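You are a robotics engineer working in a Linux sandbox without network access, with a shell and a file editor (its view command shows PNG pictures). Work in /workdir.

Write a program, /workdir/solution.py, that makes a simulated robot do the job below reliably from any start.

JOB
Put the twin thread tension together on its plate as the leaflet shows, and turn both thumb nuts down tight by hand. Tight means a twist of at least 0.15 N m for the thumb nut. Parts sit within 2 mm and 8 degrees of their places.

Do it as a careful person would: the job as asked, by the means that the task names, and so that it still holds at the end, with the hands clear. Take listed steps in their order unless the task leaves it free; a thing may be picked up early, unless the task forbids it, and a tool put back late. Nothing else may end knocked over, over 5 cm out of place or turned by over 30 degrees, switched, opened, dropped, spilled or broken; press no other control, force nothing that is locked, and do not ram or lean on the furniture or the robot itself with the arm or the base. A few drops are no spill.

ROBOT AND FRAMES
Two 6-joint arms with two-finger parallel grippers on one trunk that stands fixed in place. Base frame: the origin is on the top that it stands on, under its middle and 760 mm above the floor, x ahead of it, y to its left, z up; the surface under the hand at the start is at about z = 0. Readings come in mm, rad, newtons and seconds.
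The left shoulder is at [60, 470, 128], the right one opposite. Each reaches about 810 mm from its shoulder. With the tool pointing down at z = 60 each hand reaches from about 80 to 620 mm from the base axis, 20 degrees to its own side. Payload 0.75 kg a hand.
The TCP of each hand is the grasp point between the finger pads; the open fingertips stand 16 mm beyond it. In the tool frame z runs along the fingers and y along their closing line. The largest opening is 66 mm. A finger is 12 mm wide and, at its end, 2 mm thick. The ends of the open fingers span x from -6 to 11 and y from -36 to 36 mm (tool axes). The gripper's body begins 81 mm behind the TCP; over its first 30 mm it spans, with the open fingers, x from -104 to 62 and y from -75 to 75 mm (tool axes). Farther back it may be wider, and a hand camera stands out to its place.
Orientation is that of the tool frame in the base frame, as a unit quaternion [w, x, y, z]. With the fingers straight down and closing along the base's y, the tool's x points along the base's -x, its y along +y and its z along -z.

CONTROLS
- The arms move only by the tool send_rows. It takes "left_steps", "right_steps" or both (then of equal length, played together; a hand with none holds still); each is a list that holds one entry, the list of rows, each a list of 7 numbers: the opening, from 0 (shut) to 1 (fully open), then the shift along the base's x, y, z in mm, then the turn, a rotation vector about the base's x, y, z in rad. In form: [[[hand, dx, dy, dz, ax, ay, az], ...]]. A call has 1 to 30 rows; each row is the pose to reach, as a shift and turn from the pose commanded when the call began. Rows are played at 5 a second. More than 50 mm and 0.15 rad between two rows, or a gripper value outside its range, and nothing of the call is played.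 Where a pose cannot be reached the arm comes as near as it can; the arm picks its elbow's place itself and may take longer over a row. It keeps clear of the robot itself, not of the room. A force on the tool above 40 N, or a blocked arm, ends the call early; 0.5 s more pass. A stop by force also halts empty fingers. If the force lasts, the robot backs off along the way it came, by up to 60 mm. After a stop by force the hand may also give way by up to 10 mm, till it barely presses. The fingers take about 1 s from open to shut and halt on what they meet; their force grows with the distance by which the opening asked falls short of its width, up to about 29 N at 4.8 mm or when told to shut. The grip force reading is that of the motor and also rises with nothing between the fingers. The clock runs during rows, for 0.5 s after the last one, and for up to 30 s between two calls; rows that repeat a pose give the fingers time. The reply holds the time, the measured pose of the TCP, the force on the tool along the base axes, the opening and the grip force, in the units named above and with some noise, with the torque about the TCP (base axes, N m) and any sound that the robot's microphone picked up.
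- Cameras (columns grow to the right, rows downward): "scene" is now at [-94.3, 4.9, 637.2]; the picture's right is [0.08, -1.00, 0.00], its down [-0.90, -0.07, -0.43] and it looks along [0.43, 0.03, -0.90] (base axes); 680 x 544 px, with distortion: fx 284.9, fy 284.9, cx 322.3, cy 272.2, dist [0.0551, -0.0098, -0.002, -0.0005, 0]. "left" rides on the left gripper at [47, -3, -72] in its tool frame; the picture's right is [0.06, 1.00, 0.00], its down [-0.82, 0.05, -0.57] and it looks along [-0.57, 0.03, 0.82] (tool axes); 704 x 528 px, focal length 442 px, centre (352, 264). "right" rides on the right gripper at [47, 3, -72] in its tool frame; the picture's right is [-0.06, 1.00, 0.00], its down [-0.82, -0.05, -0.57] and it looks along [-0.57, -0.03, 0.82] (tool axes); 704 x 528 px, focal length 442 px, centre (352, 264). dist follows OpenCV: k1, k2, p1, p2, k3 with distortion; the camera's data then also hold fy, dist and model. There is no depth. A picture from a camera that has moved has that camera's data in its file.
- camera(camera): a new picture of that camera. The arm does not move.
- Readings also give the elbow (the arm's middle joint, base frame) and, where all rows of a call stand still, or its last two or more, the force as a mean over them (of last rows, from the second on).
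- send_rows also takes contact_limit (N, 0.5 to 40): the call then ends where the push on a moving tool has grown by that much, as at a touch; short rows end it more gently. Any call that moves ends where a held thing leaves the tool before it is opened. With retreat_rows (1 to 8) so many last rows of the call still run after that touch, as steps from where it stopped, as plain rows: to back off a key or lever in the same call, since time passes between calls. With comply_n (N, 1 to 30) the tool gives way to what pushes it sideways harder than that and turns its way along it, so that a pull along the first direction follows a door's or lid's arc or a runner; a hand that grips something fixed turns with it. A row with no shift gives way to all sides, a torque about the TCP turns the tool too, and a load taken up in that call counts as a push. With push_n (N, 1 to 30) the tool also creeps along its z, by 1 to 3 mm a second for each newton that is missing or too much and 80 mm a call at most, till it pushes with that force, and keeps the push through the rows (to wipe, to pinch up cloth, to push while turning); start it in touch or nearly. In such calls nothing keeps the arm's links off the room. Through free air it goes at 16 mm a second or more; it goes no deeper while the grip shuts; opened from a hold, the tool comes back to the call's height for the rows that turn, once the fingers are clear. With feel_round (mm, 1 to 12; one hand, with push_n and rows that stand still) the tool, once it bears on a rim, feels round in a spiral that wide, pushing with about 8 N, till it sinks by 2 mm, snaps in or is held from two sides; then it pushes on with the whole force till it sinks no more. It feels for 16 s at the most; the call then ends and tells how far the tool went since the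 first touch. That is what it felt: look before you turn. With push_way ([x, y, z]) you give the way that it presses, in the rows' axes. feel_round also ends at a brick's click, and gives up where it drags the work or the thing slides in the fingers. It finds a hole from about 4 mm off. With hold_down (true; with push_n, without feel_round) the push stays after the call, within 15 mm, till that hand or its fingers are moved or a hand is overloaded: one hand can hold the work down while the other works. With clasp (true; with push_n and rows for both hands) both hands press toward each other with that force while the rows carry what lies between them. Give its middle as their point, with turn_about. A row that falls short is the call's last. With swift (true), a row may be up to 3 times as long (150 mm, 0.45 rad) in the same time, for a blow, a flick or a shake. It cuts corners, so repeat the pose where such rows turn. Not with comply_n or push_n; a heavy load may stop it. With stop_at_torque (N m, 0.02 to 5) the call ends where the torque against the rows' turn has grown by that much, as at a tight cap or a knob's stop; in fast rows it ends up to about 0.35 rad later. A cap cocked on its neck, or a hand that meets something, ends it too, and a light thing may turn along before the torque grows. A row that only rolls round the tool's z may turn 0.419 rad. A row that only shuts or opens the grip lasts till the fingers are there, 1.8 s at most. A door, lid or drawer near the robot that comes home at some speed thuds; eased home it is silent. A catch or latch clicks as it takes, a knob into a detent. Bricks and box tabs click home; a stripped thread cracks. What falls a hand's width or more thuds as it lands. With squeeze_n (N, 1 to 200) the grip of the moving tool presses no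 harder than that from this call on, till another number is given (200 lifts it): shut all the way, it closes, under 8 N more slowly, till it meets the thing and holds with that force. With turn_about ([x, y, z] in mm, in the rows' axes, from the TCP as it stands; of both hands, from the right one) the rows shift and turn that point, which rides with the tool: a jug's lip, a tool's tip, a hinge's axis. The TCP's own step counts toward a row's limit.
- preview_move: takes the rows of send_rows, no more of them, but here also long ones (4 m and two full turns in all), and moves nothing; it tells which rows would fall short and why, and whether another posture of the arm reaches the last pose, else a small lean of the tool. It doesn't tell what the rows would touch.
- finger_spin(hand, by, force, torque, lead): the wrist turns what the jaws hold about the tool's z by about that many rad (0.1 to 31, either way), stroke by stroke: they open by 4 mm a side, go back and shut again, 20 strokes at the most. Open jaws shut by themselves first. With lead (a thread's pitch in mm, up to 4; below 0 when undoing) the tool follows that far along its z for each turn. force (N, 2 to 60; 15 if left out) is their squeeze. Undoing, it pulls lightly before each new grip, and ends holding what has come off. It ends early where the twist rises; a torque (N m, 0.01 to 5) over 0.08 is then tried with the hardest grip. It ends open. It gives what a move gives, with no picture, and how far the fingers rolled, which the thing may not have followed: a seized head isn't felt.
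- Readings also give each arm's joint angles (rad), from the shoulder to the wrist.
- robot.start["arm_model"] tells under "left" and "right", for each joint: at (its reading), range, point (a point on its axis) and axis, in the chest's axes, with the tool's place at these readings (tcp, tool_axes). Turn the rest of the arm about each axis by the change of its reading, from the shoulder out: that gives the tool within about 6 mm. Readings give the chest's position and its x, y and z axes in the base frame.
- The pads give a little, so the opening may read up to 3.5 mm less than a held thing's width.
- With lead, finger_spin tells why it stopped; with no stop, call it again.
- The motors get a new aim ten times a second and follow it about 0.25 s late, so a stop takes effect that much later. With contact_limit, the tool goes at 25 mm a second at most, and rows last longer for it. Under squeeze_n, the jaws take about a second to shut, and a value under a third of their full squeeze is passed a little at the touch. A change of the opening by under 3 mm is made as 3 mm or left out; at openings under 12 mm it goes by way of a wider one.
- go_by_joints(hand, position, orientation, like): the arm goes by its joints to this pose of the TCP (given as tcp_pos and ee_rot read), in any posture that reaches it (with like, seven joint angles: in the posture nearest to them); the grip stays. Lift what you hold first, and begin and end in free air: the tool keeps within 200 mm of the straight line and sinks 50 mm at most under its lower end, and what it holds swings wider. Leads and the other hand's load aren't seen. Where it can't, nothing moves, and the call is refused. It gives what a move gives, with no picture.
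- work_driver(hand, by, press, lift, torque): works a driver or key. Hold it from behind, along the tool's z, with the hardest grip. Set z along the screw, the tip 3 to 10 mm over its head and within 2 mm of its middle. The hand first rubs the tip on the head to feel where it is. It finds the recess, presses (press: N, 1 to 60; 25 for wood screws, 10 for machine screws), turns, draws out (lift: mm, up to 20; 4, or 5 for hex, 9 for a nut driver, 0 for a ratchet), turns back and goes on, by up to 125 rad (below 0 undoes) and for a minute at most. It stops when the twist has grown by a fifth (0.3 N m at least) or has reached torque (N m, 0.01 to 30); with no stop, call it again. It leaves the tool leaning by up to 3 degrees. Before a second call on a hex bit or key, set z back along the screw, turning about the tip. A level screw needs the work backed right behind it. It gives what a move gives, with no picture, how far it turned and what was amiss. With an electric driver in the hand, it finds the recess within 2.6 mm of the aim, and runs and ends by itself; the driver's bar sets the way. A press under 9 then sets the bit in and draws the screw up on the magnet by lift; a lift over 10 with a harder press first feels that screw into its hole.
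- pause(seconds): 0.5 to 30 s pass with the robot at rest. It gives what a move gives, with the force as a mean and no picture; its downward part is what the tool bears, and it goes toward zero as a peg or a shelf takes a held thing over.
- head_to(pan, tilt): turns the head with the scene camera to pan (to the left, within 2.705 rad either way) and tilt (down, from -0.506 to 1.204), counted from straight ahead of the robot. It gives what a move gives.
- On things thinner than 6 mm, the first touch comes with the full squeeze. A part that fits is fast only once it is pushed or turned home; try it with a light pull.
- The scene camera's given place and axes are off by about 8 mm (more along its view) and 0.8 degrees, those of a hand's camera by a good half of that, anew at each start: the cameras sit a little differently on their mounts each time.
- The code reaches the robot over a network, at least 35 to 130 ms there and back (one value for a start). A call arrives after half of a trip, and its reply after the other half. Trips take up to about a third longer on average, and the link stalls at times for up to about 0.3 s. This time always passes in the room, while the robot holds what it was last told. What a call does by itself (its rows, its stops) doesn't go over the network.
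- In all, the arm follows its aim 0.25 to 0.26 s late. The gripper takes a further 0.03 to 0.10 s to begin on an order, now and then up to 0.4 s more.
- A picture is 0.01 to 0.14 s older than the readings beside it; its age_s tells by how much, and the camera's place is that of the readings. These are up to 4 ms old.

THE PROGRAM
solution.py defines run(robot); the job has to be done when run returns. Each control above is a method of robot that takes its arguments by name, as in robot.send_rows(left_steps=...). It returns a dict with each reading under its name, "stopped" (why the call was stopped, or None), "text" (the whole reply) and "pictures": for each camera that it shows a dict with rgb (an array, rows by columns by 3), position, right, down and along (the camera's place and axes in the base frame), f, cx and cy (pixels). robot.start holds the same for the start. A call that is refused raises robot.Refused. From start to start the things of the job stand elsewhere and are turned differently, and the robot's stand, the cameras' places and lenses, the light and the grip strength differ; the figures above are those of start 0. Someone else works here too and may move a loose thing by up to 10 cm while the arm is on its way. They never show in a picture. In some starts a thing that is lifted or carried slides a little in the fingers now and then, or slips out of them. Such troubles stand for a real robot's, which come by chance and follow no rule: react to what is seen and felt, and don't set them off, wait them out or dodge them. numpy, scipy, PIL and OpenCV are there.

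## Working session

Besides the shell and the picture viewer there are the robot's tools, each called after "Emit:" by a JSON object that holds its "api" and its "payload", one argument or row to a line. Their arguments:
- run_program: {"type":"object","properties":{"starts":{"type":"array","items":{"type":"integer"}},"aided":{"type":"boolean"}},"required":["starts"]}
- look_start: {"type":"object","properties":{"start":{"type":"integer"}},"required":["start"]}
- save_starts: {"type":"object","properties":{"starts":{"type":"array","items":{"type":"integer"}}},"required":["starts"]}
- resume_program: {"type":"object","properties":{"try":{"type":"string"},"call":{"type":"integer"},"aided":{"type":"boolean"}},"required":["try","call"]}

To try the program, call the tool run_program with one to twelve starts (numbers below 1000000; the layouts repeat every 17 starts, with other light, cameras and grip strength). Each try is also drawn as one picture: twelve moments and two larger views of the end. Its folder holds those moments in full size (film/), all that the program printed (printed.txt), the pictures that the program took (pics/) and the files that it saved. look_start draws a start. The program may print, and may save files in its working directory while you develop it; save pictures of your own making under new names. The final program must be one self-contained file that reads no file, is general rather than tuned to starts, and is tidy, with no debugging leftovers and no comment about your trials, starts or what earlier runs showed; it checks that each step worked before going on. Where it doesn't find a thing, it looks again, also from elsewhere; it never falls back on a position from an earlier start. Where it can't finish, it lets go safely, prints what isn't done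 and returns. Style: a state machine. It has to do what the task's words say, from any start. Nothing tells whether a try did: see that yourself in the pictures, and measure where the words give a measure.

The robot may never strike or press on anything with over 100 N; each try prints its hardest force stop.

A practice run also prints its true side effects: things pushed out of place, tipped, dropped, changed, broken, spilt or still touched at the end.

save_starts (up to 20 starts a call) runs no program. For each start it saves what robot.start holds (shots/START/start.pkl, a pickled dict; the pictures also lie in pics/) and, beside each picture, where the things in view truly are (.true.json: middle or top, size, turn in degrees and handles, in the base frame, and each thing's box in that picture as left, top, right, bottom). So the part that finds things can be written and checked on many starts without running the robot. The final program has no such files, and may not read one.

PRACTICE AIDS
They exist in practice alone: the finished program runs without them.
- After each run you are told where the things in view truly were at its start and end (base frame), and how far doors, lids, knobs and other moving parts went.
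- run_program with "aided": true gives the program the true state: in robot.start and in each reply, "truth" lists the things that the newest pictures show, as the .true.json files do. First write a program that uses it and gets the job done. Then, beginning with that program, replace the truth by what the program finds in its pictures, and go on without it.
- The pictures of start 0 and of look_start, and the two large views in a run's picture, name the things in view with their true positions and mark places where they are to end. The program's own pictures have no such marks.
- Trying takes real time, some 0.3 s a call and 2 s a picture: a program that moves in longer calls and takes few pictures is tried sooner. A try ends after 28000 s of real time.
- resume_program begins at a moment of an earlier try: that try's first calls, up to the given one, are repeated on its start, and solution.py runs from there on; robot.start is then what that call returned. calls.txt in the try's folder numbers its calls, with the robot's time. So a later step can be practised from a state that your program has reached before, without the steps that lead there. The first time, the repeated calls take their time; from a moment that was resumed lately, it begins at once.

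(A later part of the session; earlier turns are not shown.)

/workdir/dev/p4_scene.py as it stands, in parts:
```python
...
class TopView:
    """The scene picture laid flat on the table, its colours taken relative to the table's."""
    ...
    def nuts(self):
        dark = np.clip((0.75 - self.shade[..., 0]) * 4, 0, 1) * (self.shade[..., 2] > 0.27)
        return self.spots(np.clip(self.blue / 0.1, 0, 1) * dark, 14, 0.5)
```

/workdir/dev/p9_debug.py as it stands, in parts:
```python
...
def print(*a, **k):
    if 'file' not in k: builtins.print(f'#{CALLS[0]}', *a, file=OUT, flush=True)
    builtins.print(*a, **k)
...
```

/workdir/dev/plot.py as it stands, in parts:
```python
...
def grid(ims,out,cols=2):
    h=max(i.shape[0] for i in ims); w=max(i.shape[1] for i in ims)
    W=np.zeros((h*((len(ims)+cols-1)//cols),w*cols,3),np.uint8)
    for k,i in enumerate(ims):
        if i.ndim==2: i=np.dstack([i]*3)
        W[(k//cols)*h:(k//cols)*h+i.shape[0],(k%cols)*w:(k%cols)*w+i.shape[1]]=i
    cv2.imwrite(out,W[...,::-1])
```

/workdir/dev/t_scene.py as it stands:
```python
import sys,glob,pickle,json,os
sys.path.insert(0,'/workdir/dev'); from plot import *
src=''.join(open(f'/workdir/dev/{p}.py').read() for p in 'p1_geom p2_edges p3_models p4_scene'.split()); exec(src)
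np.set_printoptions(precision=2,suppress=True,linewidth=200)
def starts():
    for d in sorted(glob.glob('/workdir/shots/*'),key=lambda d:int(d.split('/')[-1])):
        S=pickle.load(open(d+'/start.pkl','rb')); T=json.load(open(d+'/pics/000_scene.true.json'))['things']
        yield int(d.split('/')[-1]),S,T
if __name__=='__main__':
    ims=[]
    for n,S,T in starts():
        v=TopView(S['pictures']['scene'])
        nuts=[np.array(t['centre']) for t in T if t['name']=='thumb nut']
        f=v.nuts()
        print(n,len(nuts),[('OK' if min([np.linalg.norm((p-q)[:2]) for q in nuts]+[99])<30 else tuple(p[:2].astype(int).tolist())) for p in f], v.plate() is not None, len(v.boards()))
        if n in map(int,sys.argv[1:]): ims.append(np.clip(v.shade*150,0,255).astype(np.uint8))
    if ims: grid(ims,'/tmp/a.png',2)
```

View /tmp/a.png

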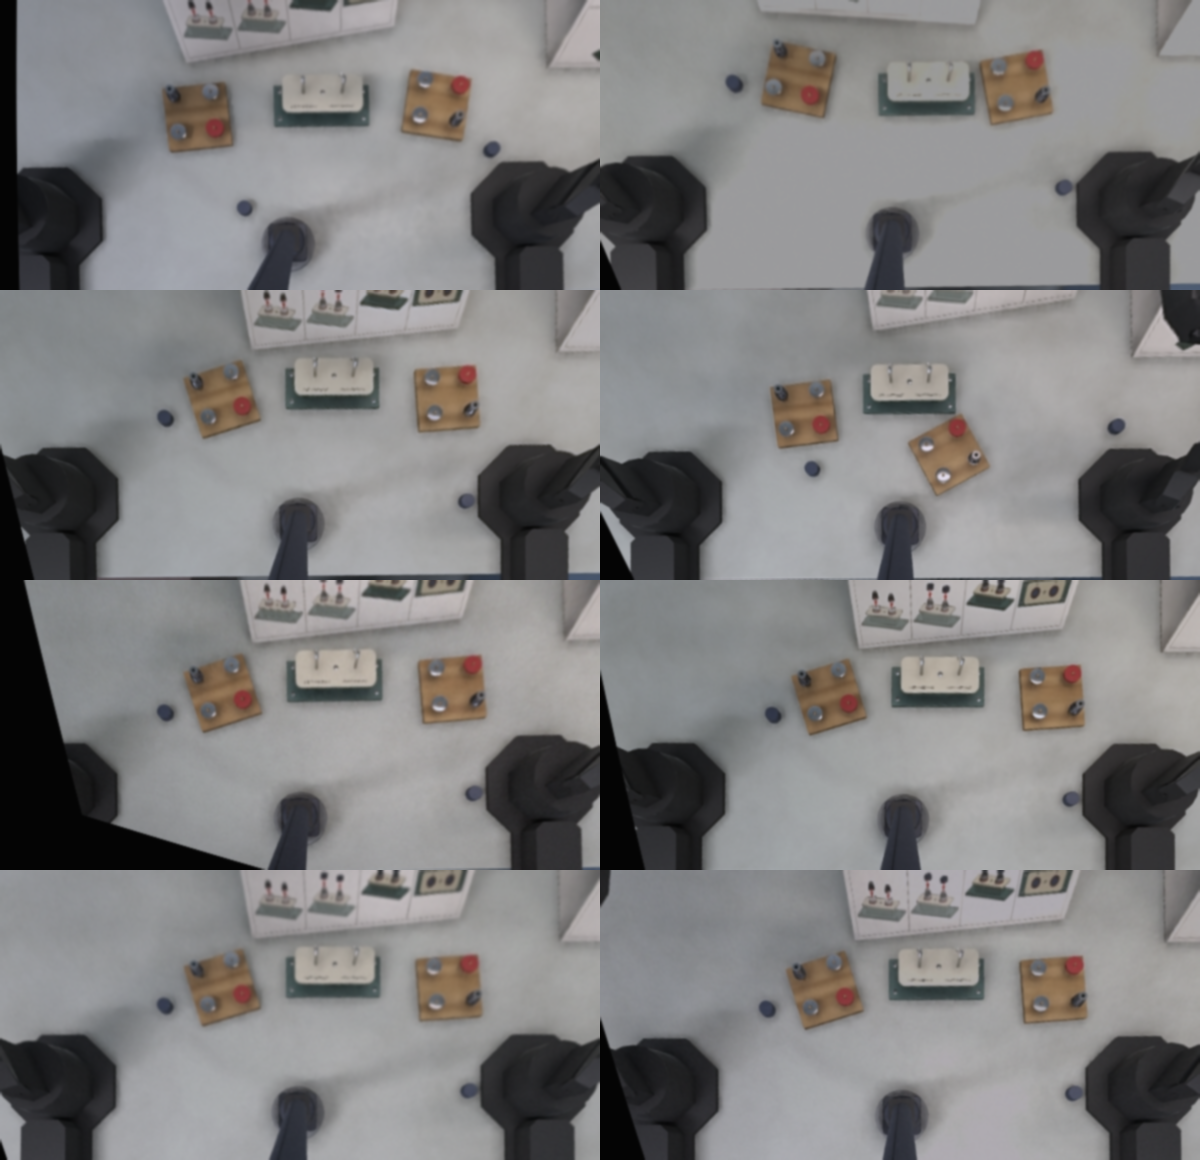

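```bash
cd /workdir; cat > /tmp/t1.py <<'E'
import sys; sys.path.insert(0,'/workdir/dev')
from t_scene import *
import gzip
ims=[]
for run in ('014_start8','014_start5'):
    L=pickle.load(gzip.open(f'/workdir/runs/{run}/log.pkl.gz'))
    files=sorted([f for f in glob.glob(f'/workdir/runs/{run}/pics/*_scene.png') if '/000_' not in f])
    for s,f in list(zip(L['scenes'],files))[:3 if run.endswith('8') else 1]:
        p=dict(s,rgb=np.ascontiguousarray(cv2.imread(f)[...,::-1]))
        v=TopView(p); print(f,[tuple(q[:2].tolist()) for q in v.nuts()])
        dark = np.clip((0.75 - v.shade[..., 0]) * 4, 0, 1) * (v.shade[..., 2] > 0.27)
        ims+= [np.clip(v.shade*150,0,255).astype(np.uint8),(np.clip(v.blue/0.1,0,1)*dark*255).astype(np.uint8)]
        if run.endswith('8'):
            r,c=int((480-50)/2),int((600+341)/2); print(np.round(v.blue[r-9:r+9:2,c-12:c+8:2],2)); print(np.round(v.shade[r-9:r+9:2,c-12:c+8:2,0],2))
grid(ims,'/tmp/a.png',2)
E
python /tmp/t1.py
```

```text
/workdir/runs/014_start8/pics/008_scene.png [(224.0, 270.0), (-98.0, -548.0), (-98.0, -388.0), (-98.0, -352.0), (58.0, -330.0), (-98.0, -598.0)]
[[ 0.    0.01  0.05  0.07  0.08  0.08  0.07  0.05  0.02  0.  ]
 [ 0.01  0.04  0.08  0.08  0.08  0.08  0.08  0.07  0.03  0.01]
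 [ 0.02  0.07  0.09  0.09  0.08  0.08  0.08  0.07  0.04  0.01]
 [ 0.03  0.08  0.09  0.08  0.09  0.08  0.08  0.06  0.03  0.  ]
 [ 0.02  0.07  0.09  0.09  0.09  0.08  0.07  0.04  0.01  0.  ]
 [ 0.01  0.03  0.06  0.08  0.07  0.05  0.04  0.01 -0.   -0.  ]
 [ 0.    0.01  0.02  0.03  0.02  0.02  0.01 -0.   -0.01 -0.  ]
 [-0.   -0.    0.    0.01  0.    0.   -0.   -0.   -0.    0.  ]
 [-0.   -0.01 -0.   -0.   -0.   -0.   -0.   -0.   -0.    0.  ]]
[[0.88 0.65 0.52 0.56 0.58 0.57 0.57 0.61 0.71 0.67]
 [0.72 0.45 0.5  0.57 0.57 0.57 0.56 0.56 0.64 0.62]
 [0.59 0.38 0.51 0.57 0.56 0.56 0.56 0.56 0.6  0.59]
 [0.57 0.36 0.47 0.56 0.56 0.56 0.56 0.56 0.62 0.61]
 [0.67 0.39 0.41 0.5  0.54 0.55 0.56 0.6  0.71 0.69]
 [0.83 0.57 0.43 0.42 0.49 0.56 0.65 0.74 0.79 0.74]
 [0.93 0.86 0.74 0.64 0.67 0.75 0.82 0.85 0.84 0.76]
 [0.96 0.94 0.93 0.89 0.88 0.87 0.89 0.89 0.88 0.79]
 [1.   0.98 0.97 0.95 0.93 0.93 0.94 0.93 0.91 0.82]]
/workdir/runs/014_start8/pics/545_scene.png [(338.0, -30.0), (-98.0, -388.0), (-98.0, -548.0), (58.0, -330.0), (-98.0, -352.0), (-98.0, -598.0)]
[[ 0.01  0.02  0.05  0.07  0.08  0.08  0.08  0.05  0.03  0.01]
 [ 0.01  0.04  0.08  0.09  0.09  0.09  0.09  0.07  0.04  0.02]
 [ 0.02  0.07  0.09  0.09  0.09  0.09  0.09  0.08  0.05  0.01]
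 [ 0.03  0.08  0.1   0.09  0.09  0.09  0.09  0.07  0.04  0.01]
 [ 0.03  0.07  0.1   0.09  0.09  0.08  0.07  0.05  0.02  0.01]
 [ 0.02  0.04  0.07  0.08  0.07  0.06  0.04  0.02  0.    0.  ]
 [ 0.01  0.02  0.03  0.03  0.02  0.02  0.01  0.   -0.    0.  ]
 [ 0.    0.    0.01  0.01  0.01  0.    0.    0.    0.    0.  ]
 [ 0.   -0.   -0.    0.    0.    0.    0.    0.    0.    0.01]]
[[0.89 0.65 0.52 0.56 0.57 0.56 0.56 0.61 0.7  0.66]
 [0.73 0.45 0.5  0.57 0.57 0.57 0.56 0.56 0.62 0.61]
 [0.6  0.38 0.51 0.57 0.56 0.56 0.56 0.55 0.59 0.58]
 [0.57 0.36 0.47 0.55 0.56 0.57 0.56 0.56 0.62 0.61]
 [0.66 0.39 0.41 0.5  0.55 0.56 0.56 0.61 0.71 0.68]
 [0.83 0.58 0.42 0.42 0.49 0.55 0.64 0.74 0.79 0.73]
 [0.92 0.86 0.73 0.63 0.67 0.76 0.82 0.85 0.84 0.76]
 [0.96 0.95 0.93 0.89 0.89 0.88 0.89 0.89 0.88 0.79]
 [1.   0.98 0.97 0.95 0.94 0.93 0.94 0.93 0.91 0.82]]
/workdir/runs/014_start8/pics/610_scene.png [(338.0, -30.0), (-98.0, -548.0), (-98.0, -388.0), (58.0, -330.0), (-98.0, -352.0), (-98.0, -598.0)]
[[ 0.01  0.02  0.05  0.07  0.08  0.08  0.07  0.05  0.02  0.01]
 [ 0.01  0.04  0.08  0.09  0.09  0.09  0.08  0.07  0.04  0.01]
 [ 0.02  0.07  0.09  0.09  0.09  0.09  0.09  0.07  0.04  0.01]
 [ 0.03  0.08  0.1   0.09  0.09  0.09  0.09  0.07  0.03  0.01]
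 [ 0.02  0.07  0.1   0.09  0.09  0.08  0.07  0.05  0.01  0.  ]
 [ 0.01  0.03  0.06  0.08  0.07  0.06  0.04  0.01 -0.   -0.  ]
 [ 0.    0.01  0.02  0.03  0.03  0.02  0.01  0.   -0.   -0.  ]
 [ 0.    0.    0.    0.01  0.01  0.   -0.   -0.   -0.    0.  ]
 [-0.   -0.   -0.   -0.   -0.   -0.   -0.   -0.    0.    0.  ]]
[[0.88 0.66 0.52 0.57 0.58 0.57 0.56 0.61 0.7  0.65]
 [0.72 0.45 0.5  0.57 0.57 0.57 0.56 0.56 0.62 0.61]
 [0.59 0.38 0.51 0.57 0.57 0.56 0.56 0.56 0.59 0.59]
 [0.57 0.36 0.47 0.55 0.56 0.56 0.56 0.56 0.61 0.61]
 [0.67 0.39 0.41 0.5  0.55 0.55 0.56 0.6  0.69 0.67]
 [0.83 0.57 0.42 0.42 0.49 0.55 0.64 0.73 0.77 0.72]
 [0.92 0.86 0.73 0.64 0.67 0.75 0.82 0.84 0.83 0.76]
 [0.96 0.95 0.92 0.89 0.89 0.88 0.89 0.89 0.88 0.79]
 [1.   0.98 0.96 0.95 0.94 0.93 0.94 0.93 0.92 0.81]]
/workdir/runs/014_start5/pics/008_scene.png [(314.0, 332.0), (106.0, -326.0), (-98.0, -554.0), (-98.0, -598.0), (-98.0, -384.0), (-98.0, -342.0)]
```

View /tmp/a.png

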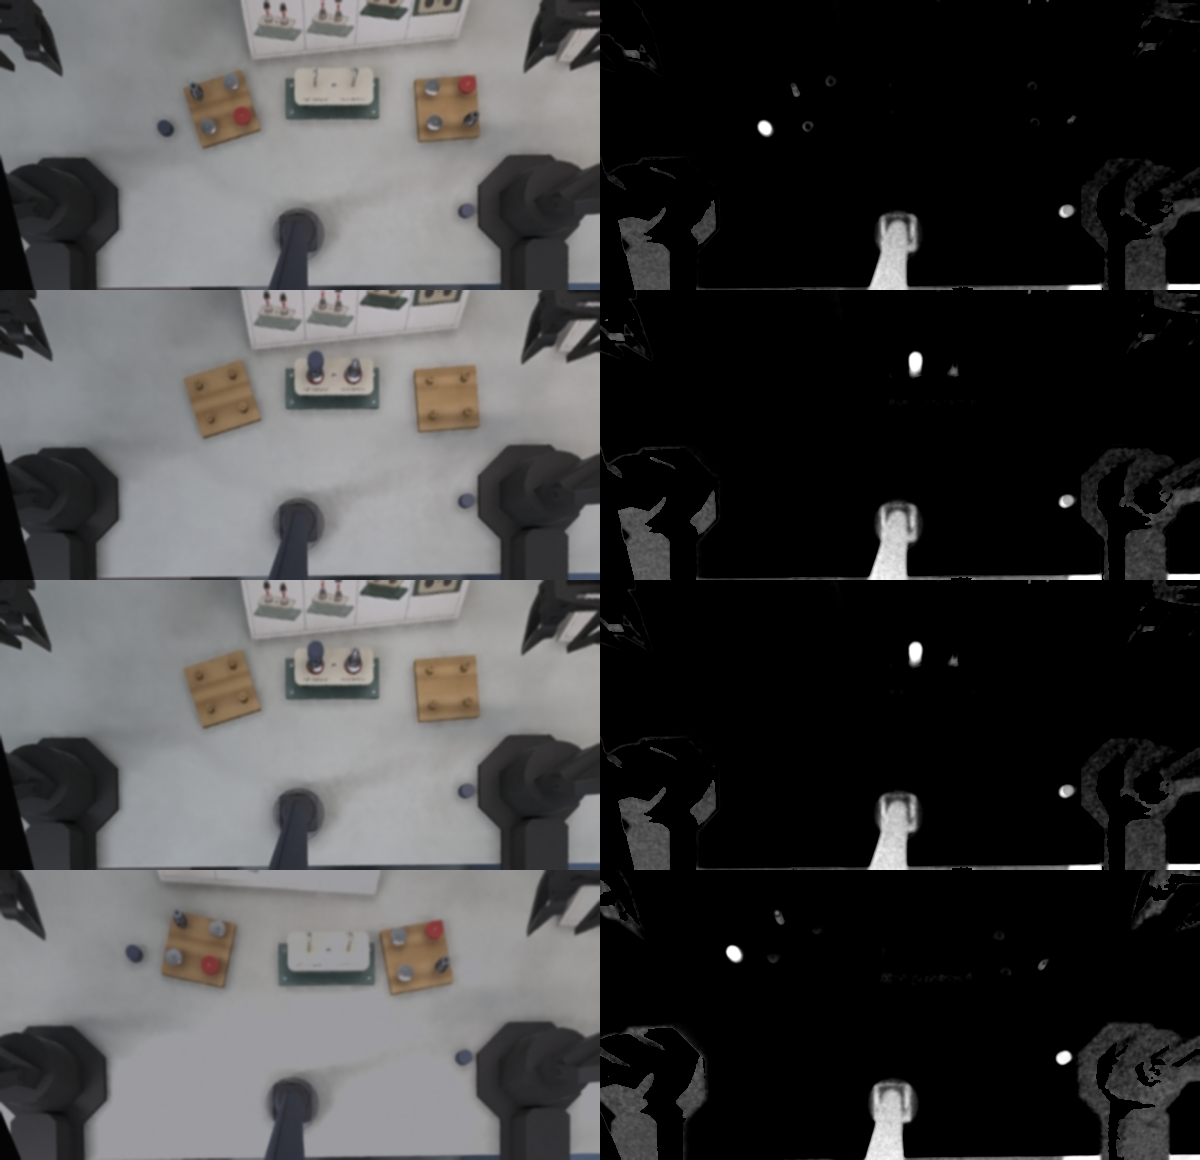

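```bash
cd /workdir; awk '/left thumb nut thread/,/right thumb nut seek/' runs/014_start1/trace.txt | grep -v ' fit ' | cut -c1-200 | sed 's/  */ /g' | head -120
```

```text
== #312 left thumb nut thread t=499.6
 #313 l move n=4 daim [ 8 -27 75 -11 -77 5] dq [ 1 -1 68 -10 -80 9] lead [ 3 -37 1 -1 -1 3] at [233. 14.6 114.7] F [ 5.7 -13.4 2. ] w 27.4 err [ 1.19 -1.35 0.5 ]
 #314 l nudge n=2 daim [ 1 0 0 0 15 0] dq [0 1 4 1 8 0] lead [ 4 -37 -3 -2 5 4] at [231.8 17.1 113. ] F [ 3.7 -8.1 -1.8] w 27.4 err 
 #315 OFFSET [-0.51 1.45 7.02] tilt [ 0.04 -0.34] grip [-0.21 0.06 18.92] [-0.4 -0.34]
 #316 l nudge n=2 daim [ 0 42 0 0 0 0] dq [ 1 6 2 -2 2 3] lead [ 3 -1 -5 -1 3 0] at [231.1 18. 109.7] F [ 1.7 -2.1 3.4] w 27.4 err 
 #317 l nudge n=2 daim [ -2 0 0 0 -19 0] dq [ -1 8 -2 1 -10 -1] lead [ 2 -9 -3 -2 -7 1] at [232.1 15.9 106.4] F [-0.7 4.1 2.3] w 27.4 err 
 #318 l nudge n=2 daim [ 0 -32 0 0 0 0] dq [ 0 -2 4 3 -9 0] lead [ 1 -39 -7 -5 2 1] at [231.7 14.8 106.4] F [ 1.5 -5.3 -3.4] w 27.4 err 
 #319 l nudge n=2 daim [ 0 -6 0 0 0 0] dq [ 1 -1 0 -2 0 1] lead [ 1 -45 -7 -3 2 0] at [231.8 14.8 106.8] F [ 2.2 -6.3 -3.5] w 27.4 err 
 #320 l nudge n=2 daim [ 0 -5 0 0 0 0] dq [ 0 -10 1 -1 -4 0] lead [ 1 -40 -8 -2 6 0] at [232.3 14.2 111.5] F [ 6.1 -16.7 1.4] w 27.4 err 
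 #321 l nudge n=2 daim [-3 0 0 0 8 0] dq [ 0 -1 1 -1 3 2] lead [ -3 -38 -9 -1 11 -2] at [232.2 14.9 112. ] F [ 5.3 -13.4 -1.3] w 27.4 err 
 #322 l nudge n=2 daim [-1 0 0 0 5 0] dq [ 0 2 -2 1 9 -1] lead [ -3 -40 -7 -2 7 -2] at [231.7 16.2 111.8] F [ 2.9 -9.7 -1.2] w 27.4 err 
 #323 l nudge n=2 daim [ -1 0 0 0 -13 0] dq [ 0 -2 2 -1 -3 0] lead [ -4 -38 -9 -1 -4 -2] at [231.9 16.2 112.1] F [ 0. -4. -1.7] w 27.4 err 
 #324 OFFSET [-0.22 0.5 6.01] tilt [-0.48 0.11] grip [-0.37 0.05 19.07] [-0.13 -0.22]
 #325 l nudge n=2 daim [ 0 41 0 0 0 0] dq [-1 5 -1 0 -9 0] lead [-3 -2 -8 0 5 -2] at [232.9 14.6 109.8] F [-0.2 -1.2 3.3] w 27.4 err 
 #326 OFFSET [ 0.56 -1.24 3.43] tilt [-0.5 0.38] grip [-0.32 0.03 19.02] [-0.23 -0.17]
 #327 l nudge n=2 daim [2 0 0 0 6 0] dq [-1 4 2 1 3 -1] lead [ -1 -6 -10 -1 8 -1] at [232.6 15.7 107.3] F [-2.7 6.4 -0.2] w 27.4 err 
 #328 OFFSET [-0.43 -0.09 1.64] tilt [ 1.01 -0.08] grip [ 0.46 -0.04 18.26] [-1.48 -0.16]
 #329 l nudge n=2 daim [0 9 0 0 0 0] dq [-1 10 -3 0 3 -1] lead [ 0 -7 -7 -1 5 0] at [232.8 15.9 103.2] F [-2.8 8.4 -1.1] w 27.4 err 
 #330 OFFSET [ 0.46 0.32 -3.26] tilt [-0.41 0.36] grip [-0.41 -0.09 19.19] [0.07 0.86]
== #330 left thumb nut start_nut t=522.4
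 #331 l move n=1 daim [0 0 0 0 0 0] dq [0 0 0 0 0 0] lead [ 0 -7 -7 -1 5 0] at [232.8 15.9 103.2] F [-3.1 7.1 -0.6] w 27.4 err 
 #332 l set_f n=1 daim [0 0 0 0 0 0] dq [ 0 2 -2 -1 2 0] lead [ 0 -9 -5 -1 3 -1] at [232.8 16. 102.9] F [-0.2 2.4 1.6] w 40.4 err 
== #332 left thumb nut tighten t=526.2
#333 NUT [ 0.14 0.33 -2.94] [-0.23 0.3 ] in tool [-0.2 -0.11 18.62] tool tilt [0.38 0.56]
 #334 l roll n=4 daim [ 0 0 0 0 0 1500] dq [ 0 0 1 0 0 1499] lead [ 0 -9 -6 0 3 0] at [232.8 16.4 102.4] F [-0.2 -0.3 1.7] w 40.4 err 
 #335 l set_f n=1 daim [0 0 0 0 0 0] dq [0 0 0 0 0 3] lead [ 0 -9 -7 -1 3 -3] at [232.7 16.4 102.3] F [-1.4 3.9 0.9] w 27.6 err 
 #336 l roll n=8 daim [ 0 0 0 0 0 -3000] dq [ 0 1 -1 2 -3 -2998] lead [ 0 -10 -6 -2 6 -5] at [232.8 15.6 101.9] F [-1.2 1. 1. ] w 27.6 err 
#336 TWIST 0.08459626807631791 [-0. -0.01 -0.01 -0. 0.01 -0.01] 27.6
 #337 l set_f n=1 daim [0 0 0 0 0 0] dq [ 1 0 1 -2 0 -5] lead [ -1 -10 -7 0 6 0] at [232.8 15.8 101.6] F [ 1.3 -2.7 2.4] w 39.6 err 
 #338 l roll n=4 daim [ 0 0 0 0 0 1500] dq [ -1 0 2 1 2 1496] lead [ 0 -10 -8 -2 5 4] at [232.7 16.4 101.4] F [-2.6 6.3 -1. ] w 39.6 err 
#339 NUT [-0.05 0.33 -3.27] [0.25 0.46] in tool [-0.16 -0.68 17.59] tool tilt [0.33 0.78]
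 #340 l roll n=4 daim [ 0 0 0 0 0 1500] dq [ 1 2 -2 0 3 1497] lead [ 0 -12 -6 -2 1 7] at [232.4 16.5 101.2] F [-1.1 1.8 0.9] w 39.6 err 
 #341 l set_f n=1 daim [0 0 0 0 0 0] dq [ 1 0 1 -4 -1 12] lead [ -1 -11 -7 2 2 -4] at [232.8 16.7 101.1] F [ 1.5 -2.2 5.5] w 27.4 err 
 #342 l roll n=8 daim [ 0 0 0 0 0 -3000] dq [ 0 1 -1 3 -5 -2995] lead [ -1 -12 -6 0 7 -9] at [232.8 15.4 101. ] F [-1.5 4.5 -0.3] w 27.4 err 
#342 TWIST 0.05128046641285695 [-0. -0.01 -0.01 -0. 0.01 -0.01] 27.4
 #343 l set_f n=1 daim [0 0 0 0 0 0] dq [ 0 -1 3 0 -2 -6] lead [ -1 -11 -9 0 9 -3] at [232.7 15.7 100.6] F [ 1.3 -4.7 2. ] w 40.4 err 
 #344 l roll n=4 daim [ 0 0 0 0 0 1500] dq [ 0 -1 2 1 3 1492] lead [ -1 -10 -10 -1 5 5] at [232.1 16.7 100.5] F [-0.1 1.9 0.2] w 40.4 err 
#345 NUT [ 0.18 0.37 -3.92] [-0.26 0.3 ] in tool [-0.78 -0.68 17.13] tool tilt [0.3 0.89]
 #346 l nudge n=2 daim [ -1 0 0 0 -15 0] dq [-1 2 -3 4 -8 2] lead [ -1 -12 -8 -5 -1 3] at [232.9 14.5 100.3] F [-0.7 1.5 1.8] w 40.4 err 
 #347 l nudge n=2 daim [-2 0 0 0 12 0] dq [ 0 1 0 -1 1 0] lead [ -3 -13 -8 -4 10 3] at [232.9 14.8 100.1] F [ 0.3 -1.2 0.3] w 40.4 err 
 #348 l roll n=4 daim [ 0 0 0 0 0 1500] dq [ -1 0 1 -3 6 1496] lead [ -2 -13 -8 -1 4 7] at [233.3 16.3 99.8] F [-1.5 2.2 1.2] w 40.4 err 
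 #349 l set_f n=1 daim [0 0 0 0 0 0] dq [ 3 -1 1 -3 1 9] lead [ -4 -12 -9 2 3 -2] at [232.6 16.6 99.9] F [-2.7 4.2 0.6] w 26.8 err 
 #350 l roll n=8 daim [ 0 0 0 0 0 -3000] dq [ -1 1 0 4 -5 -2996] lead [ -3 -14 -9 -1 7 -6] at [232.7 15.7 99.2] F [-4.4 7.1 -0.8] w 26.8 err 
#350 TWIST 0.06193660599154349 [-0. -0.01 -0.01 -0. 0.01 -0.01] 26.8
 #351 l set_f n=1 daim [0 0 0 0 0 0] dq [-1 0 -1 1 7 -1] lead [ -3 -14 -8 -2 0 -5] at [232.4 16.8 99.4] F [-3.6 7.8 -2.2] w 39.6 err 
 #352 l roll n=4 daim [ 0 0 0 0 0 1500] dq [ -2 1 -1 0 -1 1489] lead [ 0 -15 -7 -2 1 6] at [233.7 16.8 99.3] F [ 1.4 -4.8 3.1] w 39.6 err 
#353 NUT [-0.43 0.28 -3.85] [0.03 0.44] in tool [ 0.86 -0.85 16.04] tool tilt [0.57 0.88]
 #354 l nudge n=2 daim [ 4 0 0 0 -10 0] dq [ 0 1 0 2 -6 4] lead [ 3 -16 -7 -4 -3 3] at [233.6 15.4 99. ] F [0.8 0.9 0.7] w 39.6 err 
 #355 l roll n=4 daim [ 0 0 0 0 0 1500] dq [ 1 0 0 -3 -3 1501] lead [ 3 -16 -7 -1 0 2] at [233.9 15. 98.9] F [-2.9 8. -1.2] w 39.6 err 
 #356 l set_f n=1 daim [0 0 0 0 0 0] dq [3 0 0 0 0 5] lead [ 0 -16 -7 -2 0 -4] at [232.7 14.5 98.8] F [-0.1 1. 2.7] w 27.2 err 
 #357 l roll n=8 daim [ 0 0 0 0 0 -3000] dq [ 0 -1 3 -5 9 -2997] lead [ 0 -15 -10 3 -9 -6] at [232.4 17.3 98.4] F [-5. 11.2 -0.6] w 27.0 err 
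#357 TWIST 0.044924280332902314 [-0. -0.02 -0.01 0. -0.01 -0.01] 27.0
 #358 l set_f n=1 daim [0 0 0 0 0 0] dq [ 0 -1 1 3 -4 -8] lead [ 0 -14 -11 1 -6 1] at [232.3 16.6 98.5] F [-2.8 6.4 -0.7] w 40.0 err 
 #359 l roll n=4 daim [ 0 0 0 0 0 1500] dq [ 0 1 -2 3 -9 1497] lead [ 0 -15 -8 -2 4 5] at [232.9 14.2 98.7] F [ 2.5 -3.4 2.4] w 40.0 err 
#360 NUT [ 0.12 0.39 -4.77] [-0.17 0.43] in tool [-0.03 1.96 16.32] tool tilt [0.46 0.35]
 #361 l nudge n=2 daim [-3 0 0 0 8 0] dq [0 0 2 0 5 4] lead [ -3 -15 -10 -2 7 1] at [232.3 15.5 98.5] F [-1.2 1.5 -0.1] w 40.0 err 
 #362 l roll n=4 daim [ 0 0 0 0 0 1500] dq [ -2 2 -2 1 5 1497] lead [ -2 -17 -7 -3 1 4] at [232.7 16.2 98.4] F [ 1.9 -4.8 2.7] w 40.0 err 
 #363 l set_f n=1 daim [0 0 0 0 0 0] dq [ 0 1 -1 0 0 0] lead [ -1 -17 -7 -3 1 4] at [232.8 16.1 98.3] F [ 1.2 -3.5 2.4] w 27.4 err 
 #364 l roll n=8 daim [ 0 0 0 0 0 -3000] dq [ 1 -1 2 -2 -4 -2996] lead [ -3 -16 -9 0 5 0] at [232.8 15.9 98.2] F [-4.2 9.4 -0.6] w 27.4 err 
#364 TWIST 0.042023153748487904 [-0. -0.02 -0.01 -0. 0.01 -0. ] 27.4
 #365 l set_f n=1 daim [0 0 0 0 0 0] dq [-1 -1 3 4 -3 -1] lead [ -1 -15 -12 -4 9 0] at [232.8 15.9 97.9] F [ 3. -8.2 3.3] w 40.4 err 
 #366 l roll n=4 daim [ 0 0 0 0 0 1500] dq [ 0 1 -2 0 5 1499] lead [ -1 -16 -10 -4 3 2] at [232.7 16.6 97.8] F [ 0.4 -2. 2.3] w 40.4 err 
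#367 NUT [ 0.2 0.3 -4.98] [0.59 0.35] in tool [ 0.08 -0.76 15.76] tool tilt [-0.26 0.96]
 #368 l roll n=4 daim [ 0 0 0 0 0 1500] dq [ 1 0 1 -6 -6 1498] lead [ -1 -16 -11 2 9 3] at [233.8 16. 97.7] F [ 2.8 -7.9 3.3] w 40.4 err 
 #369 l set_f n=1 daim [0 0 0 0 0 0] dq [2 1 0 3 0 1] lead [ -3 -17 -11 -1 9 2] at [232.6 15.6 97.3] F [ 1.8 -8. 3.8] w 26.8 err 
 #370 l roll n=8 daim [ 0 0 0 0 0 -3000] dq [ -1 -1 1 0 3 -2991] lead [ -2 -16 -12 -1 6 -7] at [232.7 16.4 97.4] F [-1.8 3.9 0.9] w 26.8 err 
#370 TWIST 0.06286939881741137 [-0. -0.02 -0.01 -0. 0.01 -0.01] 26.8
 #371 l set_f n=1 daim [0 0 0 0 0 0] dq [0 0 1 0 0 0] lead [ -2 -16 -12 -1 6 -7] at [232.7 16.5 97.4] F [ 0.2 -1.5 0. ] w 39.6 err 
 #372 l roll n=4 daim [ 0 0 0 0 0 1500] dq [ 0 1 -2 -2 3 1493] lead [ -1 -17 -10 0 3 0] at [233.2 16.7 97.3] F [-0.8 2.8 -0.6] w 39.6 err 
#373 NUT [ 0.02 0.3 -5.48] [-0.19 0.31] in tool [ 0.36 -0.76 15.86] tool tilt [0.36 0.98]
 #374 l roll n=4 daim [ 0 0 0 0 0 1500] dq [ 0 0 -1 1 1 1496] lead [ -1 -17 -9 -1 3 4] at [233.2 16.6 97.6] F [-2.9 5.9 -0.9] w 39.6 err 
 #375 l set_f n=1 daim [0 0 0 0 0 0] dq [1 0 0 0 0 1] lead [ -2 -17 -9 -1 3 3] at [232.7 16.4 97.6] F [-0.4 -0.6 1.2] w 27.2 err 
 #376 l roll n=8 daim [ 0 0 0 0 0 -3000] dq [ 0 0 1 2 -5 -2986] lead [ -2 -17 -10 -2 8 -11] at [232.8 15.6 97.4] F [-3.7 7.1 -0.4] w 27.2 err 
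#376 TWIST 0.07108002098583457 [-0. -0.02 -0.01 -0. 0.01 -0.01] 27.2
 #377 l set_f n=1 daim [0 0 0 0 0 0] dq [ 0 0 -1 1 11 -9] lead [ -2 -17 -9 -3 -3 -2] at [232.1 17.5 97.5] F [-3.7 8.6 -1.6] w 40.0 err 
 #378 l roll n=4 daim [ 0 0 0 0 0 1500] dq [ 0 1 -1 -1 -7 1498] lead [ -2 -18 -8 -2 4 0] at [232.9 16. 97.3] F [ 1.4 -3.2 1.1] w 40.0 err 
#379 NUT [-0.15 0.28 -5.84] [0.08 0.42] in tool [ 0.17 -0.16 16.17] tool tilt [0.36 0.89]
 #380 l roll n=4 daim [ 0 0 0 0 0 1500] dq [ 0 0 1 -3 3 1494] lead [ -2 -18 -9 0 1 6] at [233. 16.9 97.3] F [ 0.1 -0.5 0.5] w 40.0 err 
 #381 l set_f n=1 daim [0 0 0 0 0 0] dq [ 0 1 -2 3 2 6] lead [ -1 -19 -7 -2 -1 0] at [232.7 16.7 97.3] F [-1.2 2.9 1.1] w 27.6 err 
 #382 l roll n=8 daim [ 0 0 0 0 0 -3000] dq [ 0 1 0 1 -8 -2993] lead [ -2 -20 -7 -3 6 -7] at [232.9 15.3 96.8] F [-2.5 4. 0.2] w 27.6 err 
#382 TWIST 0.08142720653049478 [-0. -0.02 -0.01 -0. 0.01 -0.01] 27.6
 #383 l set_f n=1 daim [0 0 0 0 0 0] dq [ 0 -1 3 0 -2 -8] lead [ -2 -19 -11 -3 9 1] at [232.8 15.7 96.4] F [ 1.7 -6.5 2.2] w 40.4 err 
 #384 l roll n=4 daim [ 0 0 0 0 0 1500] dq [ 0 0 1 -1 1 1500] lead [ -1 -18 -11 -2 7 1] at [233. 16.2 96.3] F [ 3.3 -7.1 3. ] w 40.4 err 
#385 NUT [ 0.02 0.29 -6.44] [-0.25 0.39] in tool [ 0.02 -0.32 15.93] tool tilt [0.33 0.94]
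 #386 l roll n=4 daim [ 0 0 0 0 0 1500] dq [ 0 1 -1 -3 2 1500] lead [ -1 -19 -10 1 5 1] at [233.5 16.5 96.1] F [-1.5 3.9 -1.2] w 40.4 err 
 #387 l set_f n=1 daim [0 0 0 0 0 0] dq [2 0 0 0 0 2] lead [ -3 -19 -10 1 5 -1] at [232.8 16.2 96.1] F [-2.4 5.1 0. ] w 27.2 err 
 #388 l roll n=8 daim [ 0 0 0 0 0 -3000] dq [ -1 -1 2 2 -3 -2996] lead [ -2 -18 -12 -1 9 -5] at [232.8 16. 96.1] F [-2.6 5.7 -0.1] w 26.8 err 
#388 TWIST 0.0609189112472402 [-0. -0.02 -0.01 -0. 0.01 -0.01] 26.8
 #389 l set_f n=1 daim [0 0 0 0 0 0] dq [ 0 0 0 0 0 -5] lead [ -2 -18 -12 -1 9 0] at [232.7 16. 96.2] F [-0.3 1.7 -0.9] w 39.6 err 
 #390 l roll n=4 daim [ 0 0 0 0 0 1500] dq [ 0 1 -2 -2 3 1495] lead [ -3 -19 -10 1 6 5] at [232.9 16.1 96.1] F [-0.1 0.2 -0.8] w 39.6 err 
#391 NUT [-0.03 0.31 -6.94] [-0.38 0.36] in tool [-0.13 -0.2 16.33] tool tilt [0.48 0.98]
 #392 l roll n=4 daim [ 0 0 0 0 0 1500] dq [ -1 0 0 0 1 1505] lead [ -2 -20 -10 1 5 0] at [233.2 16.3 96.2] F [ 3.3 -7.7 2.8] w 39.6 err 
 #393 l set_f n=1 daim [0 0 0 0 0 0] dq [ 0 -1 2 2 -1 0] lead [ -2 -19 -11 -1 6 0] at [232.8 16.3 96.2] F [-1.2 2.1 0.7] w 27.2 err 
 #394 l roll n=8 daim [ 0 0 0 0 0 -3000] dq [ 0 1 0 0 -3 -2997] lead [ -2 -20 -11 -1 9 -3] at [232.8 15.7 95.8] F [-2.1 2.7 -0.4] w 26.8 err 
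#394 TWIST 0.0371709483983115 [-0. -0.02 -0.01 -0. 0.01 -0. ] 26.8
 #395 l set_f n=1 daim [0 0 0 0 0 0] dq [ 0 0 1 0 -1 0] lead [ -2 -19 -12 -1 9 -3] at [232.8 15.8 95.7] F [ 0.5 -0.5 -0.6] w 39.8 err 
 #396 l roll n=4 daim [ 0 0 0 0 0 1500] dq [ -1 0 0 -1 5 1493] lead [ -2 -19 -12 -1 5 4] at [232.9 16.8 95.7] F [ 1.6 -4.4 1.6] w 39.8 err 
#397 NUT [-0.05 0.26 -7.3 ] [-0.17 0.35] in tool [ 0.03 -0.83 16.23] tool tilt [0.33 1.16]
 #398 l roll n=4 daim [ 0 0 0 0 0 1500] dq [ 0 2 -3 -1 1 1504] lead [ -1 -21 -9 0 3 1] at [233.3 16.4 95.8] F [ 1. 0.5 -0.4] w 39.8 err 
 #399 l set_f n=1 daim [0 0 0 0 0 0] dq [ 1 -1 1 0 -1 4] lead [ -3 -20 -10 0 4 -3] at [232.7 16.4 95.7] F [ 0. 0.5 -0.2] w 27.4 err 
 #400 l roll n=8 daim [ 0 0 0 0 0 -3000] dq [ 0 -1 3 1 -6 -2999] lead [ -3 -19 -13 -1 11 -5] at [232.6 15.8 95.3] F [-5.2 10.8 -2.7] w 27.4 err 
#400 TWIST 0.067754095374224 [-0. -0.02 -0.01 -0. 0.01 -0. ] 27.4
 #401 l set_f n=1 daim [0 0 0 0 0 0] dq [ 1 0 0 -2 1 1] lead [ -3 -20 -13 1 10 -6] at [232.6 15.9 95.1] F [-0.8 -0.2 -0.1] w 40.4 err 
 #402 l roll n=4 daim [ 0 0 0 0 0 1500] dq [ -2 2 -5 0 8 1488] lead [ -1 -22 -8 0 2 6] at [233.2 16.6 95.6] F [-0.5 -1.2 0. ] w 40.4 err 
#403 NUT [ 0.42 0.39 -8.05] [0.04 0.26] in tool [ 0.29 -0.76 16.59] tool tilt [-0.15 1.17]
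 #404 l nudge n=2 daim [ 6 0 0 0 -10 0] dq [ 2 -1 2 1 -9 6] lead [ 2 -21 -10 -1 1 0] at [232.4 14.9 95.6] F [ 2.4 -1.5 0.5] w 40.4 err 
 #405 l roll n=4 daim [ 0 0 0 0 0 1500] dq [ 0 1 -2 1 -3 1490] lead [ 2 -21 -8 -2 4 10] at [232.4 13.9 95.7] F [-0.3 0.2 -0.5] w 40.4 err 
 #406 l set_f n=1 daim [0 0 0 0 0 0] dq [ 0 1 -1 -2 1 9] lead [ 1 -22 -7 0 3 1] at [232.6 14. 95.7] F [-0.2 1.7 -1.4] w 27.0 err 
 #407 l roll n=28 daim [ 0 0 0 0 0 -3000] dq [ -2 -2 7 -4 13 -2997] lead [ 3 -20 -14 3 -10 -2] at [232.6 18.6 94.6] F [-4.1 14.1 0.4] w 26.8 err 
#407 TWIST 0.062430811965042264 [ 0. -0.02 -0.01 0. -0.01 -0. ] 26.8
 #408 l set_f n=1 daim [0 0 0 0 0 0] dq [ 2 1 -4 1 -4 -4] lead [ 1 -21 -10 3 -6 1] at [232. 16.4 95.1] F [-3.9 8. -2.6] w 39.6 err 
 #409 l roll n=4 daim [ 0 0 0 0 0 1500] dq [ 0 -1 0 3 -7 1494] lead [ 1 -20 -10 -1 1 7] at [232. 14.9 95.8] F [-1.8 6.9 -2.5] w 39.6 err 
#410 NUT [ 0.1 0.08 -8.41] [-0.11 0.2 ] in tool [-1.11 1.12 17.08] tool tilt [0.25 1.09]
 #411 l nudge n=2 daim [-6 0 0 0 7 0] dq [-2 2 -3 2 2 2] lead [ -3 -22 -7 -3 6 5] at [232.5 14.7 95.8] F [-0.6 1.9 -0.1] w 39.6 err 
 #412 l nudge n=2 daim [-2 0 0 0 4 0] dq [-2 -1 2 0 -1 0] lead [ -3 -21 -9 -3 11 5] at [233.3 15.3 95.7] F [ 3.7 -10.3 2.1] w 39.6 err 
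 #413 l roll n=4 daim [ 0 0 0 0 0 1500] dq [ -1 1 -2 -3 6 1505] lead [ -3 -22 -8 0 5 0] at [233.8 16.4 95.7] F [-0.5 1.5 -1. ] w 39.6 err 
 #414 l set_f n=1 daim [0 0 0 0 0 0] dq [ 1 -1 1 3 1 -1] lead [ -4 -21 -9 -2 4 1] at [232.6 16.4 95.7] F [-1.1 0.3 -1. ] w 26.8 err 
 #415 !! stopped in row 24 (left hand): the torque grew by the amount asked; the commanded pose is now the measured one
 #415 l roll n=28 daim [ 0 0 0 0 0 -3000] dq [ -1 0 0 2 -3 -2416] lead [0 0 0 0 0 0] at [232.8 15.9 95.7] F [-1.4 4.9 0.5] w 26.8 err 
#415 the left arm was stopped: stopped in row 24 (left hand): the torque grew by the amount asked; the commanded pose is now the measured one
```

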